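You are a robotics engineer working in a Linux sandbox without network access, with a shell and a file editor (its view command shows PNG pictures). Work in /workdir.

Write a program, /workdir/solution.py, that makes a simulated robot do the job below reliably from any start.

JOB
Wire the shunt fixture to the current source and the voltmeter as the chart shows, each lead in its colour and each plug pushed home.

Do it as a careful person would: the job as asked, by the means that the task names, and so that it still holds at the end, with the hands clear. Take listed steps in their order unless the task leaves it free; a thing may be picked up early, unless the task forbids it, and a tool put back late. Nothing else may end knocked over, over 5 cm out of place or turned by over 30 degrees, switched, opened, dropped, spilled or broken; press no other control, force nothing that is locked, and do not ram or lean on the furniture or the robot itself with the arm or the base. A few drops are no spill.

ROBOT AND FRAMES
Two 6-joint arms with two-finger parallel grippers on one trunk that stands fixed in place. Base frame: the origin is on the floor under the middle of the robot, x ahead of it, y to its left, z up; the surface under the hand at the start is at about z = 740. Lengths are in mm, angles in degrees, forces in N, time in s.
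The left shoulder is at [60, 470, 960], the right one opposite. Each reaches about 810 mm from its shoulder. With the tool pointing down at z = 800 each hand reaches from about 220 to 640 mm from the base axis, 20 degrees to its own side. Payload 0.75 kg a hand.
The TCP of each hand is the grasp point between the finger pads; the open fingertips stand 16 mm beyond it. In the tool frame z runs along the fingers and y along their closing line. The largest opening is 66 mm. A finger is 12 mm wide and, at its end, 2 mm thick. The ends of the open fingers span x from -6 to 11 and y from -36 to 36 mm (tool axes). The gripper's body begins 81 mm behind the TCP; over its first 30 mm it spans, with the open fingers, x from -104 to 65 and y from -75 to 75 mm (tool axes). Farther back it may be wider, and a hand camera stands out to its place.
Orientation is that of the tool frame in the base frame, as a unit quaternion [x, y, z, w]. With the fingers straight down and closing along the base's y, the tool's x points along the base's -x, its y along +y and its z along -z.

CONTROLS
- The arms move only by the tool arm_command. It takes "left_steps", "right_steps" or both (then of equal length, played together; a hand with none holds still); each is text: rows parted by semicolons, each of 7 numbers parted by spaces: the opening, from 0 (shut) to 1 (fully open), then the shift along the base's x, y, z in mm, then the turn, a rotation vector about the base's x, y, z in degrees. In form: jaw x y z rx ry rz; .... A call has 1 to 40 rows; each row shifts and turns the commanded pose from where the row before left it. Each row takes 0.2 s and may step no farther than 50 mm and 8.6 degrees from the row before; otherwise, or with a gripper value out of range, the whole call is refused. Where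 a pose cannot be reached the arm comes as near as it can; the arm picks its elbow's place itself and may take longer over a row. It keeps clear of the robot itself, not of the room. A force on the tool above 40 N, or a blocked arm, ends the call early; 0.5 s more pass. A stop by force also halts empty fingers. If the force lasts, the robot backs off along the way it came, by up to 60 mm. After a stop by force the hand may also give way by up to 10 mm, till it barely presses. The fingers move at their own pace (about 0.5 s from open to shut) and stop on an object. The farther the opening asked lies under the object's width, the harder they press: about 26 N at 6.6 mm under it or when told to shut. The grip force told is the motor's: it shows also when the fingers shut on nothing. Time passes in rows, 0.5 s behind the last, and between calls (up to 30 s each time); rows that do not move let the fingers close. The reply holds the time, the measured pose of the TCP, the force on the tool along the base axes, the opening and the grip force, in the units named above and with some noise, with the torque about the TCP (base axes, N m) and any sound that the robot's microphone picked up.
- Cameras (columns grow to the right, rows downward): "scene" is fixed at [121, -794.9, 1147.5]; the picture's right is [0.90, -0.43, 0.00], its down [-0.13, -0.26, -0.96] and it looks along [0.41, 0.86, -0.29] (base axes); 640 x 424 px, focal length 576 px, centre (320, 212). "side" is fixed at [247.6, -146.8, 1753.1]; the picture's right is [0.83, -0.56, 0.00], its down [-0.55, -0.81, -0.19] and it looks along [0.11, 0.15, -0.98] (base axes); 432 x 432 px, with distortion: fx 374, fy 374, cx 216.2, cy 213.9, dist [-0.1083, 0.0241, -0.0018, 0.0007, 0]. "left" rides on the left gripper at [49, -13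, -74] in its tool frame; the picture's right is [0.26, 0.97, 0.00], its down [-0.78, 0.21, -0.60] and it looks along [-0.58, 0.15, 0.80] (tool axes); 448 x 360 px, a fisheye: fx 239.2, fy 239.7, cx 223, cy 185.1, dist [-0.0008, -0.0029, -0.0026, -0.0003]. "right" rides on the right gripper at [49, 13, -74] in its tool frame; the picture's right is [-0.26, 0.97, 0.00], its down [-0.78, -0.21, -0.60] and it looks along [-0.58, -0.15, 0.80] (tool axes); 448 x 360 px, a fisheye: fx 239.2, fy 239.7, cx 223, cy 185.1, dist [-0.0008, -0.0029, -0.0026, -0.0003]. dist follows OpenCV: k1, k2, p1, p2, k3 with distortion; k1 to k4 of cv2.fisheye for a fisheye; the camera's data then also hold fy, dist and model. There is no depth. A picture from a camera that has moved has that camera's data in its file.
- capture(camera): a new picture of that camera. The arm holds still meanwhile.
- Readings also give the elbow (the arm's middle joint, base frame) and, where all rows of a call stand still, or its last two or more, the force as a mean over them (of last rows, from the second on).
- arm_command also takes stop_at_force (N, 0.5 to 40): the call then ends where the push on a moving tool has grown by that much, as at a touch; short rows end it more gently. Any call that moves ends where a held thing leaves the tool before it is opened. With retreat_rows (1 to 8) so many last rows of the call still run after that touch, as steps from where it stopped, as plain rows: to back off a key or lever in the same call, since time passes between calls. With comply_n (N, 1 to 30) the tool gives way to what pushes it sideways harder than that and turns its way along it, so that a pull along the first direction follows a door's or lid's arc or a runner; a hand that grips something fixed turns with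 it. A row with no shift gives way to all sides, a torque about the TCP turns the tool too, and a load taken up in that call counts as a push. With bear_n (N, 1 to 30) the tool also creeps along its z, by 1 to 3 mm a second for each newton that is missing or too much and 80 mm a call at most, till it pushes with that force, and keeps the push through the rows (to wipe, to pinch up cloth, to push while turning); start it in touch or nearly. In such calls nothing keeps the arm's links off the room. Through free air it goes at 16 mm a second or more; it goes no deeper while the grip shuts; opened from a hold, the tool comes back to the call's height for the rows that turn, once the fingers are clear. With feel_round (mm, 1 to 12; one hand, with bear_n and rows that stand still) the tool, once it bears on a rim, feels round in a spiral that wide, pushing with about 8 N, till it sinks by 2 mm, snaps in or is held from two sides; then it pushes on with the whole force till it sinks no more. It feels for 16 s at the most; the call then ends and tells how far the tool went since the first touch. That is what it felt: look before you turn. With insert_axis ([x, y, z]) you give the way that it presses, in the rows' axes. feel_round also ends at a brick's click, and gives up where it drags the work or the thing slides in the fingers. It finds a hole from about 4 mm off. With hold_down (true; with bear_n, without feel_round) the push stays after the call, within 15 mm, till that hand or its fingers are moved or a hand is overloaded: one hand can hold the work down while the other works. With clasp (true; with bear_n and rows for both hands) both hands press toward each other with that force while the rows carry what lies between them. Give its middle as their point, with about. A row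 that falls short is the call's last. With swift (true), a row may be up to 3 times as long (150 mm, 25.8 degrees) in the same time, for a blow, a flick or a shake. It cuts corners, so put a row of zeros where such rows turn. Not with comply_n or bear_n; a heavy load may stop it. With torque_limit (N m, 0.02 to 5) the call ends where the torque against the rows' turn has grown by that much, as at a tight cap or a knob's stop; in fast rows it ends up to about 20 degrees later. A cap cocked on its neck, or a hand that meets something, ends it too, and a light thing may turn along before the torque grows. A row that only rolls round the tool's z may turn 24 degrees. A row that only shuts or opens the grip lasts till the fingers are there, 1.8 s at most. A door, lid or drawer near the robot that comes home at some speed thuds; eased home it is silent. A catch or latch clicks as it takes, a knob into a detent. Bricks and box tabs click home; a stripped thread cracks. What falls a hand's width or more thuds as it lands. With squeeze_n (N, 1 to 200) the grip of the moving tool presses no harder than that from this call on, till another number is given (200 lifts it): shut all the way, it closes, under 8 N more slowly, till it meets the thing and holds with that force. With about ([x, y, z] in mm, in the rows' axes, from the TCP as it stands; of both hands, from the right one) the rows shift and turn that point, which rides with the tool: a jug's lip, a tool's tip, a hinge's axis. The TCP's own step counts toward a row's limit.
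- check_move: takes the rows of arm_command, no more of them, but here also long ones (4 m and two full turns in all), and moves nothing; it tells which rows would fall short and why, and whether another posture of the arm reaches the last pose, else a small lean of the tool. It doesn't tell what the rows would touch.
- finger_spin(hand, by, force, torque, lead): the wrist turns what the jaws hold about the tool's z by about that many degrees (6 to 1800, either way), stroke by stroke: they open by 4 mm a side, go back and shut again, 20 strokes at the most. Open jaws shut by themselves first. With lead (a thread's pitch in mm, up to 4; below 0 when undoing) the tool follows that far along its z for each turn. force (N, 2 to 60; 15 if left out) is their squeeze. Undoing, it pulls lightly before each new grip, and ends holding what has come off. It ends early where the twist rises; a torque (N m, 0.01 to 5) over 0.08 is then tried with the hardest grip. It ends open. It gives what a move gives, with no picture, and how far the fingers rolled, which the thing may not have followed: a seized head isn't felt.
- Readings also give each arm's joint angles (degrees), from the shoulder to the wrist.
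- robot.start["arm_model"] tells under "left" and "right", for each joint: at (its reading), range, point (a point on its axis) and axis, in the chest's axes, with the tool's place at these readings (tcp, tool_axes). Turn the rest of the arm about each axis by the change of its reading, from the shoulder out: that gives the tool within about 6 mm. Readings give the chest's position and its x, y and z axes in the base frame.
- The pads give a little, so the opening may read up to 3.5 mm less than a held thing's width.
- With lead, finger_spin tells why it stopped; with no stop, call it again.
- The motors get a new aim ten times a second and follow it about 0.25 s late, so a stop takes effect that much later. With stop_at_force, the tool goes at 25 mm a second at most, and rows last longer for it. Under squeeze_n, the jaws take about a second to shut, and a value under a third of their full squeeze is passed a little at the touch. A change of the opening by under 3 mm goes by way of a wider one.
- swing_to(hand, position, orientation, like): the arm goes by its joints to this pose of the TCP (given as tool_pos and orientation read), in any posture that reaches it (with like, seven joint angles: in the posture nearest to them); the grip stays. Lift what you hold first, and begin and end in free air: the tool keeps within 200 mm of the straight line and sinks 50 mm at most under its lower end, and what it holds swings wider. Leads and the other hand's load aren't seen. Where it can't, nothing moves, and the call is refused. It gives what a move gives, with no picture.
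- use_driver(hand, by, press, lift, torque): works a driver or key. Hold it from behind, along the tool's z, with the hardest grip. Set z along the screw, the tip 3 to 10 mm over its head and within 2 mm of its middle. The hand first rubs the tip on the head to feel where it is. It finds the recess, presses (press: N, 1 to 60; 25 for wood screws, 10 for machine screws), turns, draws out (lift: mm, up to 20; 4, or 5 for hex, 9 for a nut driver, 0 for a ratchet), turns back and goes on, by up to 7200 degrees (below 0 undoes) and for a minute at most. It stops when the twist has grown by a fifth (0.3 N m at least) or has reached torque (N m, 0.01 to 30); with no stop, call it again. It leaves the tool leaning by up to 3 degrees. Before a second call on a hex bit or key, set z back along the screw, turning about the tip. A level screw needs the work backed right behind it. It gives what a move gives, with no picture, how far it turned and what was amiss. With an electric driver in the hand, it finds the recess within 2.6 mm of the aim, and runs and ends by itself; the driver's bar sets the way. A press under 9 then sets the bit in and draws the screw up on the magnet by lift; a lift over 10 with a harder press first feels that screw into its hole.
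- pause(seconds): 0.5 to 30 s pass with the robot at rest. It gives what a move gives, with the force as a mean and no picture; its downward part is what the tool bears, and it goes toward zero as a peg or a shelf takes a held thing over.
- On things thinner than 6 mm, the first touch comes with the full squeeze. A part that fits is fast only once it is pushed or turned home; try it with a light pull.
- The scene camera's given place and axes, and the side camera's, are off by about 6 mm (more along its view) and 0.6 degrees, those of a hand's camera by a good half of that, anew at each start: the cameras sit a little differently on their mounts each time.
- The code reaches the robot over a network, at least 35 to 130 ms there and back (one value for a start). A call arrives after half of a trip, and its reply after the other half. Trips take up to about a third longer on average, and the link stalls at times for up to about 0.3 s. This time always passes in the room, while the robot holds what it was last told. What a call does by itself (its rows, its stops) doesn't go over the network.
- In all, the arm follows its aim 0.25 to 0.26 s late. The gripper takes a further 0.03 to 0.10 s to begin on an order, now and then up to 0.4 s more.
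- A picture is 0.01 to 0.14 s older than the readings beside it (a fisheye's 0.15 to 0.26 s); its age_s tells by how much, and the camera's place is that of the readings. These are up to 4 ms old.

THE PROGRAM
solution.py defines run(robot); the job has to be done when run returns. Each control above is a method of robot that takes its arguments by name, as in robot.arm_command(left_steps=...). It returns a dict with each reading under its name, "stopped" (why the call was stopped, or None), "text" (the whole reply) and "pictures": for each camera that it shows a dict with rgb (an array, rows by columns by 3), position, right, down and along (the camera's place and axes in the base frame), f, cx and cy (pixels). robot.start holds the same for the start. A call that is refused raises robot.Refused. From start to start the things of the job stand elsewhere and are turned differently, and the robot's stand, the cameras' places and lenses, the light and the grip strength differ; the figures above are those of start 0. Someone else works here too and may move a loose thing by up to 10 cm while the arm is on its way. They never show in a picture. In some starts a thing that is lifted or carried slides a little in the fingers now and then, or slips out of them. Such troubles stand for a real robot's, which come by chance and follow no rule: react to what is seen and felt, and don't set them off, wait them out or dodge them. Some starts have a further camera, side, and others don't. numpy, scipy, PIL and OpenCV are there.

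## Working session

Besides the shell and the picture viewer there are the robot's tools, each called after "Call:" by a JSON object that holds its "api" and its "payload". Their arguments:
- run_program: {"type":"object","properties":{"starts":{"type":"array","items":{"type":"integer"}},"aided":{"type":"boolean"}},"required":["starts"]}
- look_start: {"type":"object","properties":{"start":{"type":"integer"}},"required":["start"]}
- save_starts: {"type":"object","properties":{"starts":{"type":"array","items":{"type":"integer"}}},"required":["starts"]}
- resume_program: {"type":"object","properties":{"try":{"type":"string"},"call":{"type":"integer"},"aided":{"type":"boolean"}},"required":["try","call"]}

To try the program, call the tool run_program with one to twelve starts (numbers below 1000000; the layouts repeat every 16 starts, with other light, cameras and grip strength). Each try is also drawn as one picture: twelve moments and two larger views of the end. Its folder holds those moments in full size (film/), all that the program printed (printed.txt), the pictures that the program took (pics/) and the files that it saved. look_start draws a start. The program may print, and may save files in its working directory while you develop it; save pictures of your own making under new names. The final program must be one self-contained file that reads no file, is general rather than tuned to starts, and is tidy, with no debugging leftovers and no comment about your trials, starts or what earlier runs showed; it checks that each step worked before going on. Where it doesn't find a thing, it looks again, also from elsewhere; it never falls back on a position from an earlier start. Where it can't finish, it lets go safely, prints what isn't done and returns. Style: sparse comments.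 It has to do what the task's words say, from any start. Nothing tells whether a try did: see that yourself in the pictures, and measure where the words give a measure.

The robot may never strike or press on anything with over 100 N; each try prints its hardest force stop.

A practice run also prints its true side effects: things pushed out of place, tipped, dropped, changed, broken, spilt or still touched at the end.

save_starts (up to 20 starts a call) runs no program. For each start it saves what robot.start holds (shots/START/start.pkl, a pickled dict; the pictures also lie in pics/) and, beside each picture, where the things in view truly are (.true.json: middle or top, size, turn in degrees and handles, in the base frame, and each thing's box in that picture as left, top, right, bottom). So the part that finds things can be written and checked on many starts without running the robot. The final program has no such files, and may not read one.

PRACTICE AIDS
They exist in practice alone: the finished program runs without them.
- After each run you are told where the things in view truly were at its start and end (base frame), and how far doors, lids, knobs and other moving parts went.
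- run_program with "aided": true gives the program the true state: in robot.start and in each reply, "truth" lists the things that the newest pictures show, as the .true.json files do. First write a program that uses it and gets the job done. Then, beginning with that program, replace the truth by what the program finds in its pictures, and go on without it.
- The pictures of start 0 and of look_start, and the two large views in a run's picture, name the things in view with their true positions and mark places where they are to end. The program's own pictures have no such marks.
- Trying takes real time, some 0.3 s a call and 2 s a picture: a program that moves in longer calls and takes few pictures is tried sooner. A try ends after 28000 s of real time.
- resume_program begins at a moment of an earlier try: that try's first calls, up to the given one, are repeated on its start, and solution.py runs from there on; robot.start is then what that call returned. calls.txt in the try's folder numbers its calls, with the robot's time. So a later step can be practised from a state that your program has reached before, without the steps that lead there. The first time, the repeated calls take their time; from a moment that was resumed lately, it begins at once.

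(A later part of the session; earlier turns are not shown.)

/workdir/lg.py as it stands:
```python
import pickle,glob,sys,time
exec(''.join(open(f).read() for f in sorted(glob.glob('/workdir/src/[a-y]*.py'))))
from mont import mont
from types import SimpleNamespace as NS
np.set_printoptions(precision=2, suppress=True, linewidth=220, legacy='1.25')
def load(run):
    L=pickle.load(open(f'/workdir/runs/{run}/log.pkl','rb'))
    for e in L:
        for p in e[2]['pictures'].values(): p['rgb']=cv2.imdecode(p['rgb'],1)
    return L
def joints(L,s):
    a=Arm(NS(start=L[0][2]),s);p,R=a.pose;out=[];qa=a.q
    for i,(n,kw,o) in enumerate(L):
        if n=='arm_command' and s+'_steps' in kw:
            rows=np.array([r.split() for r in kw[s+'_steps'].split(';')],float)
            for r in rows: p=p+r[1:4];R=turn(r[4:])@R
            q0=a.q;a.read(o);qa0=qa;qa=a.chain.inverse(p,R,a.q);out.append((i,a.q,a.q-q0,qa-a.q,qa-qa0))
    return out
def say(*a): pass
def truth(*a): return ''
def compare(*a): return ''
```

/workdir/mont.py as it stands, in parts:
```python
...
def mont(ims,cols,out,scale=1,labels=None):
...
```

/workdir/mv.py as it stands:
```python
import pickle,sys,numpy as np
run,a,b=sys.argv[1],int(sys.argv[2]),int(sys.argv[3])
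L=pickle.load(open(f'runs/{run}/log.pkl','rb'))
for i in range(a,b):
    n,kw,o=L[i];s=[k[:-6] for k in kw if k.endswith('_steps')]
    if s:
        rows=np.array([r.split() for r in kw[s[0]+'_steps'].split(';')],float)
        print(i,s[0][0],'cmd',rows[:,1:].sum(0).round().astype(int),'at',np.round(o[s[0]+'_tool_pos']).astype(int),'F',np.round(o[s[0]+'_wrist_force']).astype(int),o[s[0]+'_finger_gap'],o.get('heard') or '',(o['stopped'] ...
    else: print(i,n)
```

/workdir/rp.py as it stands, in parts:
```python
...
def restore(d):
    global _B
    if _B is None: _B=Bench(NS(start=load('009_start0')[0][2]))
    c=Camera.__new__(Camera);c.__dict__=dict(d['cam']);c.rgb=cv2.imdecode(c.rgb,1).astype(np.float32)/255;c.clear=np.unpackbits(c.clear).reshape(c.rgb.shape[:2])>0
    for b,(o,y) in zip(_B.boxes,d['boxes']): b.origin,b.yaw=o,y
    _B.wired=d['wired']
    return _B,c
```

```bash
cd /workdir; cat t47.py; echo ----; cat mk_ih.py; echo ----; cat shm.py; echo ---; cat sm.sh; cat src/b_panel.py | sed -n 1,60p
```

```text
from rp import *
D=pickle.load(open('ih.pkl','rb'))
R=sorted(((overlaid(restore(d)[1],d['col'],d['fit'],RADIUS),d) for d in D),key=lambda r:-r[0])
print(['%s:%d %s %d'%(d['run'].replace('_start','/')[1:],d['i'],d['col'][:3],n) for n,d in R[:24]])
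# how own black cables look to the 'black' test
V=[]
for d in D:
    if d['col']=='black':
        c=restore(d)[1];centre,axis=plug_pose(d['fit']);uv=c.project(centre-np.arange(26,34.)[:,None,None]*axis+np.linspace(-1.3,1.3,5)[:,None]*[0,1,0])
        rgb=np.array([sample(p,uv) for p in blur(c.rgb,.8).transpose(2,0,1)]);top=rgb.max(0)+.04;V.append([np.median(top),np.percentile(top,90),np.median(np.ptp(rgb,axis=0)/top)])
print(np.percentile(V,[0,50,90,100],axis=0))
----
from rp import *
DS=[]
for run in sys.argv[2:]:
    try: L,B,out=setup(run)
    except Exception as e: print(run,e);continue
    col=None;prior={}
    for l in out.splitlines():
        w=l.split()
        if len(w)<3 or not w[0].isdigit(): continue
        i=int(w[0])
        if w[1]=='=====': col=COLOUR[w[2]];name=w[2]
        if w[1]=='held' and w[-1]=='0.0': prior[i]=np.array(re.search(r'\[(.*?)\]',l)[1].split(),float)
        if w[1]=='held': last=l
        if w[1:3]==['approach','85']:
            l=last;w=l.split();prior.setdefault(i,np.array([4,0,-11.8,0,0.]))
            c=cam(L,B,i);a=B.arm
            c=c.at(LEAN@a.mount.p,LEAN@a.mount.R);c.rgb=cv2.imencode('.png',(c.rgb*255).round().astype(np.uint8))[1];c.clear=np.packbits(c.clear)
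            DS.append(dict(run=run,i=i,col=col,name=name,cam=c.__dict__,prior=prior[i],fit=np.array(re.search(r'\[(.*?)\]',l)[1].split(),float),q=float(w[-1]),gap=a.gap,side=a.side,boxes=[],wired=set()))
pickle.dump(DS,open(sys.argv[1],'wb'));print(len(DS))
for lo,hi in [] and ((.65,2),(.5,.65),(0,.5)):
    D=np.array([d['fit']-d['prior'] for d in DS if lo<=d['q']<hi]);print(lo,len(D),'mean',D.mean(0),'sd',D.std(0),'z',np.percentile(D[:,2],[0,2,10,90,98,100]))
----
from lg import *
# shm.py RUN cols scale start:idx ...
ims=[];lab=[];C={}
for a in sys.argv[4:]:
    s,i=a.split(':');i=int(i)
    if s not in C: C={s:pickle.load(open(f'/workdir/runs/{sys.argv[1]}_start{s}/log.pkl','rb'))}
    L=C[s]
    while not L[i][2]['pictures'] or i==0: i+=1
    ims.append(cv2.imdecode(list(L[i][2]['pictures'].values())[0]['rgb'],1)[::-1,::-1,::-1].copy());lab.append(f'{s}:{i}')
mont(ims,int(sys.argv[2]),'v/a.png',float(sys.argv[3]),lab)
---
for f in $(ls -d runs/$1_start* | sort -t t -k3 -n); do echo -n "${f#*start}: "; grep -E '=====|RESEAT|SETBACK|REDO|slide out| grasp .*back [2-9][0-9]|DONE|Traceback|heard.*(pop|thud)' $f/out.txt | awk '/=====/{printf "%s:%s(%s%s) ", $1,$3, substr($(NF-1),1,1), substr($NF,1,1);next} /grasp cost/{printf "[tug%s] ",$6;next} /heard/{printf "[%s %s] ",$1,$3;next} {printf "[%s %s] ",$1,$2}'; echo; done
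SOCKET_HEIGHT, BOX_HEIGHT, BOX_DEPTH = 36.1, 95., 110.
LETTER_WIDTH = {'I': .278, ' ': .278, 'M': .833, 'O': .778, **dict.fromkeys('FLT', .611),
                **dict.fromkeys('EPSVX', .667)}
SIDE_BEARING = {'I': (.06, .06), **dict.fromkeys('HMNU', (.06, .06)), **dict.fromkeys('COS', (.03, .03)),
                **dict.fromkeys('ATVX', (.01, .01))}


def local_contrast(rgb, mask, fine, coarse):
    weight = mask.astype(np.float32)[..., None]
    fine, coarse = (blur(rgb * weight, s) / (blur(weight, s)[..., None] + 1e-4) for s in (fine, coarse))
    return (fine - coarse) / (coarse + .04) * weight


class Box:
    """An instrument: the design of its front and where it stands.

    The box's own frame lies on the table under the middle of the front, x into the box and y to the left.
    """

    def __init__(self, title, width, paint, ink, rings, meter):
        self.title, self.width, self.meter = title, width, meter
        self.sockets = {name: 38. * ((len(rings) - 1) / 2 - i) for i, name in enumerate(rings)}
        self.origin, self.yaw = None, 0.
        self.design = self.draw(paint, ink, rings)

    def draw(self, paint, ink, rings):
        image = np.full((int(BOX_HEIGHT * 10), int(self.width * 10), 3), paint, np.float32)

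        def pixel(y, z):
            return int(round((self.width / 2 - y) * 10)), int(round((BOX_HEIGHT - z) * 10))

        def write(text, y, z, size, room):
            advance = np.array([LETTER_WIDTH.get(letter, .722) - .074 * text.startswith('LT', i)
                                for i, letter in enumerate(text)])
            size = min(size, room / advance.sum())
            for letter, left in zip(text, y + size * (advance.sum() / 2 - np.cumsum(advance) + advance)):
                if letter == ' ':
                    continue
                glyph = np.zeros((300, 300), np.uint8)
                u, v, w, h = cv2.boundingRect(cv2.putText(glyph, letter, (30, 240), cv2.FONT_HERSHEY_SIMPLEX, 8, 1, 42))
                before, after = SIDE_BEARING.get(letter, (.06, .04))
                u0, v0 = pixel(left - before * size, z + .367 * size)
                u1, v1 = pixel(left - (LETTER_WIDTH.get(letter, .722) - after) * size, z - .367 * size)
                image[v0:v1, u0:u1][cv2.resize(glyph[v:v + h, u:u + w], (u1 - u0, v1 - v0)) > 0] = ink

        write(self.title, 0, 86.4, 11.4, 110.4)
        for y, z in itertools.product((5.75 - self.width / 2, self.width / 2 - 5.75), (8.9, 89.2)):
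            cv2.circle(image, pixel(y, z), 20, (135, 142, 158), -1)
        for name, y in self.sockets.items():
            write(name, y + .15, 51.45, 10.77, 31.3)
            rim = ink if self.meter else rings[name]
            for radius, colour in ((87, rim), (82, rings[name]), (32, (115, 118, 128)), (21, (30, 30, 32))):
                cv2.circle(image, pixel(y, SOCKET_HEIGHT), radius, colour, -1)
        if self.meter:
            for left, right, bottom, top, colour in ((53.9, -21.7, 60, 78.5, (105, 115, 125)),
                                                     (53.3, -21.1, 60.6, 77.9, (30, 32, 36)),
                                                     (-29.8, -40.7, 63.7, 74.6, (115, 128, 150)),
                                                     (-44.6, -55.5, 63.7, 74.6, (160, 112, 48))):
                cv2.rectangle(image, pixel(left, top), pixel(right, bottom), colour, -1)
        return image / 255
```

```bash
cd /workdir; cat rp.py; time python3 t47.py
```

```text
"""replay a logged run through the current code up to a call (the code must make the same calls)"""
from lg import *
import re
def setup(run):
    L=load(run); out=open(f'/workdir/runs/{run}/out.txt').read()
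    global say
    B=Bench(NS(start=L[0][2]))
    for arm in B.arms:
        m=re.findall(r'mount %s \[(.*?)\] \[(.*?)\]'%arm.side,out)[-1]
        arm.mount=arm.mount.nudged(np.array((m[0]+' '+m[1]).split(),float))
    l=[l for l in out.splitlines() if ' calibrated ' in l][0]
    arr=[np.array([float(v) for v in a.split(',')]) for a in re.findall(r'array\(\[(.*?)\]\)',l)]
    yaws=[float(v) for v in re.findall(r'\]\), (-?[\d.e-]+)\)',l)]
    for arm,o in zip(B.arms,arr[:2]): arm.offset=o
    for b,o,y in zip(B.boxes,arr[2:],yaws): b.origin,b.yaw=o,y
    return L,B,out
def cam(L,B,i):
    side=L[i][1]['camera'];arm=B.arms[side=='right']
    k=i-1
    while side+'_steps' not in L[k][1]: k-=1
    arm.read(L[k][2]);arm.robot=NS(capture=lambda camera:L[i][2]);B.arm=arm
    return arm.look()
def wired_at(out,i):
    return {m[2] for m in re.finditer(r'^(\d+) check (\w+)',out,re.M) if int(m[1])<=i}
_B=None
def restore(d):
    global _B
    if _B is None: _B=Bench(NS(start=load('009_start0')[0][2]))
    c=Camera.__new__(Camera);c.__dict__=dict(d['cam']);c.rgb=cv2.imdecode(c.rgb,1).astype(np.float32)/255;c.clear=np.unpackbits(c.clear).reshape(c.rgb.shape[:2])>0
    for b,(o,y) in zip(_B.boxes,d['boxes']): b.origin,b.yaw=o,y
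    _B.wired=d['wired']
    return _B,c
['10/4:115 blu 30', '12/20:324 red 30', '12/20:334 red 30', '12/20:344 red 30', '13/22:179 red 27', '10/6:350 red 22', '10/6:361 red 22', '10/6:372 red 22', '12/23:283 blu 9', '13/9:254 red 3', '09/0:80 bla 0', '09/0:164 red 0', '09/0:228 bla 0', '09/0:260 blu 0', '10/0:75 red 0', '10/0:135 bla 0', '10/0:175 blu 0', '10/0:212 bla 0', '10/0:246 red 0', '10/0:283 yel 0', '10/0:320 yel 0', '10/1:74 red 0', '10/1:129 bla 0', '10/1:164 red 0']
[[0.15 0.2  0.14]
 [0.21 0.26 0.26]
 [0.25 0.32 0.3 ]
 [0.3  0.48 0.33]]
real	0m6.912s
user	0m6.250s
sys	0m0.456s
```

```bash
cd /workdir; cat > t48.py <<'E'
from rp import *
D=pickle.load(open('ih.pkl','rb'))
want=[('010_start4',115),('012_start20',324),('013_start22',179),('010_start6',350),('012_start23',283),('013_start9',254)]
ims=[];lab=[]
for d in D:
    if (d['run'],d['i']) in want:
        c=restore(d)[1]
        ims.append((c.rgb[::-1,::-1,::-1]*255).astype(np.uint8).copy());lab.append('%s %d %s'%(d['run'],d['i'],d['col']))
mont(ims,3,'v/a.png',1.2,lab)
E
python3 t48.py
```

```text
(no output)
```

View /workdir/v/a.png

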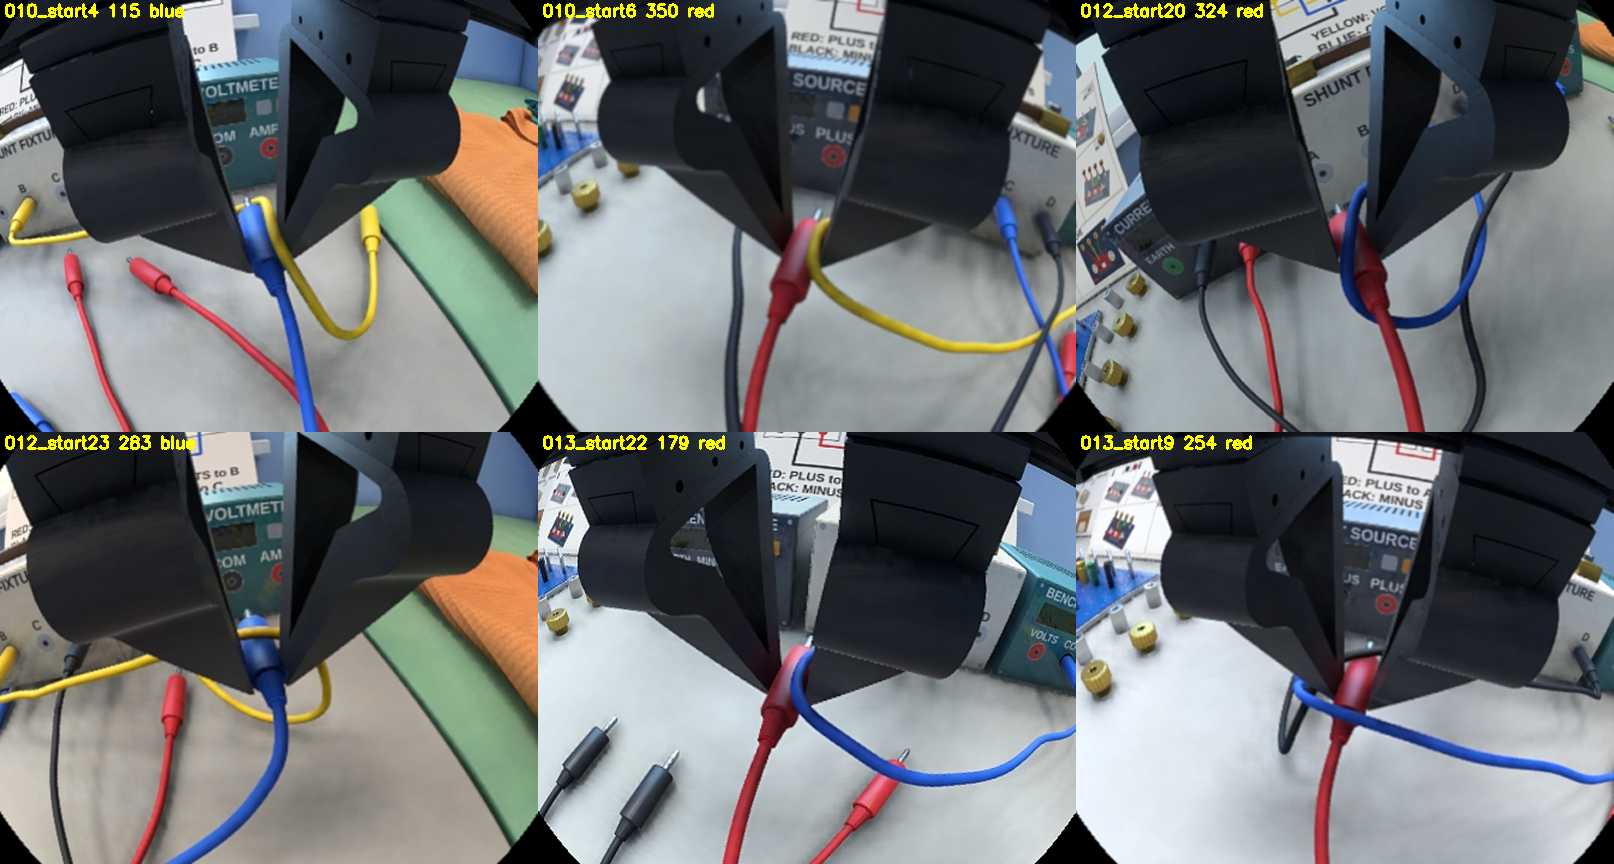

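```bash
cd /workdir; awk '$1>=160 && $1<=215' runs/013_start22/out.txt | cut -c1-170; python3 mv.py 013_start22 186 206 | cut -c1-170; cat ctl.py | head -40
```

```text
161 sight CURRENT SOURCE 0.91 0.91 [-0.33 -0.37  0.  ] -0.1
161 loose red(371,-9,5 q0.95) red(373,-56,3 q0.63) yel(401,-176,-6 q0.96) yel(382,-217,-12 q0.90) bla(334,149,-2 q0.82) bla(333,101,-1 q0.78) bla-extra(424,-322,-11 q0.14
161 plan A(ll 6.1) D(rr 0.9) PLUS(ll 2.6) MINUS(ll 1.1) B(rr 3.2) VOLTS(rr 0.2)
161 ===== A [373.29 -55.9  745.61   3.46  -3.15] left left
164 hover [373.29 -55.9  745.61   3.46  -3.15] (4.0, -4.0) [[371.44, -8.42, 745.41, 4.59, 0.69, 0.8], [372.97, -56.82, 746.08, 3.21, 0.21, 0.8]]
164 grasp cost 0.61 back 0 roll -4.0 room 11.4 11.4 pitch 0
168 over [0.24 0.09 0.06]
170 down [-1.01  0.94  0.14] 23.2
172 grip [-0.67  1.07 -0.28] 11.1
178 carry [3, 2, 0, 1, 2]
179 held [  0.     0.   -12.62   0.     0.21] 0.0
179 held fresh [  0.23  -0.01 -12.11  -0.59   1.9 ] 0.87
179 approach 85 roll 0.0 match 0.93 miss [-85.65  -1.41  25.42] mouth [0.98 0.39 0.34] T [-113.    -0.1   24.9] yaw -1 tilt 91 box [554.0, -10.0]
181 held [  0.11  -0.07 -12.02  -0.72   1.89] 0.81
181 approach 28 roll 0.0 match 0.95 miss [-32.07   1.71  -3.85] mouth [1.05 0.28 0.34] T [-60.    2.   -3.1] yaw 0 tilt 88 box [554.0, -10.0]
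183 held [ -0.38   0.11 -11.92  -0.2    1.37] 0.66
183 approach 12 roll 0.0 match 0.94 miss [-13.3   -1.05  -0.94] mouth [1.31 0.18 0.38] T [-40.   -1.3  -1.1] yaw -1 tilt 89 box [554.0, -10.0]
185 held [ -0.33  -0.19 -11.73  -0.73   1.44] 0.46
185 held fresh [ -2.25   0.14 -15.33   0.91  -9.44] 0.38
185 approach 4 roll 0.0 match 0.94 miss [-4.88 -2.4  -0.17] mouth [0.89 0.14 0.19] T [-32.   -1.5  -1.1] yaw -1 tilt 89 box [554.0, -10.0]
186 push 4 1 [ 2.22 -0.56  0.77] T [-25.   -0.6  -0.1] yaw 0 tilt 89 box [554.0, -10.0] 
187 push 8 4.5 [ 6.95 -0.39  0.76] T [-21.   -0.7  -0.1] yaw 0 tilt 89 box [554.0, -10.0] 
188 push 12 7.5 [ 9.54 -0.32  0.26] T [-18.   -0.7  -0.1] yaw 0 tilt 89 box [554.0, -10.0] 
189 push 14 9.5 [12.15 -0.01  0.4 ] T [-15.   -0.8  -0.1] yaw 0 tilt 89 box [554.0, -10.0] 
190 heard snap
190 push 14 11 [13.48  0.12  0.53] T [-14.   -0.8  -0.1] yaw 0 tilt 90 box [554.0, -10.0] snap
196 sight SHUNT FIXTURE 0.85 0.85 [1.14 0.41 0.  ] 0.1
196 check A [-0.16 -0.21 -0.    0.41  0.1 ] 0.81 T [-14.    0.2  -0.1] yaw 0 tilt 90 box [554.0, -10.0]
197 SETBACK the left arm was stopped: stopped in row 6 (left hand): the force on the tool passed its limit at 40 N (the readings are from after the stop); the commanded p
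199 SETBACK the left arm was stopped: stopped in row 4 (left hand): the force on the tool passed its limit at 40 N (the readings are from after the stop); the commanded p
201 SETBACK the left arm was stopped: stopped in row 3 (left hand): the force on the tool passed its limit at 40 N (the readings are from after the stop); the commanded p
203 SETBACK the left arm was stopped: stopped in row 3 (left hand): the force on the tool passed its limit at 40 N (the readings are from after the stop); the commanded p
205 SETBACK the left arm was stopped: stopped in row 7 (left hand): the force on the tool passed its limit at 40 N (the readings are from after the stop); the commanded p
207 MOVE miss [ -0.65  -1.51 -13.14]
208 SETBACK the left arm was stopped: stopped in row 3 (left hand): the force on the tool passed its limit at 40 N (the readings are from after the stop); the commanded p
210 MOVE miss [ -1.    -0.73 -14.02]
211 SETBACK the left arm was stopped: stopped in row 2 (left hand): the force on the tool passed its limit at 40 N (the readings are from after the stop); the commanded p
213 MOVE miss [ -0.68  -1.33 -12.66]
214 SETBACK the left arm was stopped: stopped in row 3 (left hand): the force on the tool passed its limit at 40 N (the readings are from after the stop); the commanded p
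186 l cmd [12  4  1  0  0  1] at [468  38 790] F [-10  10   2] 11.1  
187 l cmd [15  9  2  0 -1  1] at [473  38 790] F [-12  10   0] 11.1  
188 l cmd [14  8  2  0 -1  1] at [475  38 790] F [-19  11   5] 11.1  
189 l cmd [8 5 1 0 0 1] at [478  38 790] F [-19  10   2] 11.1  
190 l cmd [5 4 1 0 0 0] at [479  38 790] F [-18   8   0] 11.1 snap 
191 l cmd [-36 -29   0   0   1  -4] at [479  37 790] F [ 3 -5 -2] 11.1  
192 l cmd [0 0 0 0 0 0] at [479  38 790] F [ 2 -4 -1] 22.0  
193 l cmd [ 3 -3 32 -1 -1  0] at [480  38 809] F [ 0 -1 -6] 22.0  
194 l cmd [0 0 8 0 0 0] at [479  36 818] F [ 3 -6 -5] 22.4  
195 l cmd [-21   2  15   0  -1  -1] at [465  41 838] F [ 10 -14  -2] 66.1  
196 capture
197 l cmd [-145  100   89    0   -2   -2] at [385  82 851] F [-1  2 -4] 66.1  stopped in row 6 (le
198 l cmd [0 0 0 0 0 0] at [385  81 851] F [ 0 -2 -3] 66.1  
199 l cmd [-65  58  83  -2  -3  -1] at [355  98 869] F [-2  2 -5] 66.1  stopped in row 4 (le
200 l cmd [0 0 0 0 0 0] at [356  97 866] F [ 0  0 -7] 66.1  
201 l cmd [-36  43  67  -1  -2  -2] at [345 107 868] F [ 1  0 -6] 66.1  stopped in row 3 (le
202 l cmd [0 0 0 0 0 0] at [345 107 867] F [ 0  1 -5] 66.1  
203 l cmd [-25  33  66  -1  -3  -3] at [335 116 874] F [-1  2 -7] 66.1  stopped in row 3 (le
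204 l cmd [0 0 0 0 0 0] at [335 115 875] F [-2  3 -6] 66.1  
205 l cmd [-16  26  58  -1  -2  -2] at [323 134 912] F [ 3 -3 -6] 66.1  stopped in row 7 (le
import numpy as np, pickle
from scipy.spatial.transform import Rotation as Rot
from kin import Kin
from vis0 import *
R0 = np.diag([-1., 1., -1.])
def tool(pitch=0., yaw=0., roll=0.):
    return Rot.from_euler('ZXY', [yaw, roll, -pitch], degrees=True).as_matrix() @ R0
def rv(R): return Rot.from_matrix(R).as_rotvec(degrees=True)
def mat(w): return Rot.from_rotvec(w, degrees=True).as_matrix()
LOG = []
OUT = open('out.txt', 'w')
def say(*a): print(*a, file=OUT, flush=True)
STICK = np.array([.14, .92, .3, .12, .12, .1])
class Arm:
    def __init__(s, robot, side):
        s.r, s.side = robot, side
        s.kin = Kin(robot.start, side); s.dp, s.dR = np.zeros(3), np.eye(3)
        s.play = np.zeros(6); s.jaw = 1.
        s.read(robot.start)
        s.nom = toolcam(robot.start, side); s.mount = fit_mount(s.nom, s.gap)[0]
    def read(s, o):
        s.o = o
        s.rp = np.array(o[s.side + '_tool_pos'], float)
        s.rR = Rot.from_quat(o[s.side + '_orientation']).as_matrix()
        s.q = s.kin.ik(s.rp, s.rR, np.array(o[s.side + '_joint angles'])[s.kin.use])
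        s.f = np.array(o.get(s.side + '_mean force', o[s.side + '_wrist_force']), float)
        s.gap = o[s.side + '_finger_gap']
    @property
    def p(s): return s.rp + s.dp
    @property
    def R(s): return s.dR @ s.rR
    def shift(s, d, w=(0, 0, 0), step=30., still=2, **kw):
        d, w = np.array(d, float), np.array(w, float)
        n = int(max(1, np.ceil(np.linalg.norm(d) / step), np.ceil(np.linalg.norm(w) / 7)))
        rows = [[s.jaw, *(d / n), *(w / n)]] * n + [[s.jaw, 0, 0, 0, 0, 0, 0]] * still
        txt = '; '.join(' '.join('%.3f' % v for v in r) for r in rows)
        q = s.q; a, A, _ = s.kin.fk(q + s.play); qc = s.kin.ik(a + d, mat(w) @ A, q)
        o = s.r.arm_command(**{s.side + '_steps': txt}, **kw); s.read(o)
        s.play = np.clip(qc - s.q, -STICK, STICK)
        LOG.append(('cmd', s.side, txt, kw, {k: v for k, v in o.items() if k != 'pictures'}))
```

```bash
cd /workdir; python3 shm.py 013 3 1.2 22:163 22:185 22:196; ls runs/013_start22/film | head -20
```

```text
00_0s.png
01_51s.png
02_99s.png
03_180s.png
04_271s.png
05_426s.png
06_593s.png
07_951s.png
08_1115s.png
09_1306s.png
10_1614s.png
11_1873s.png
```

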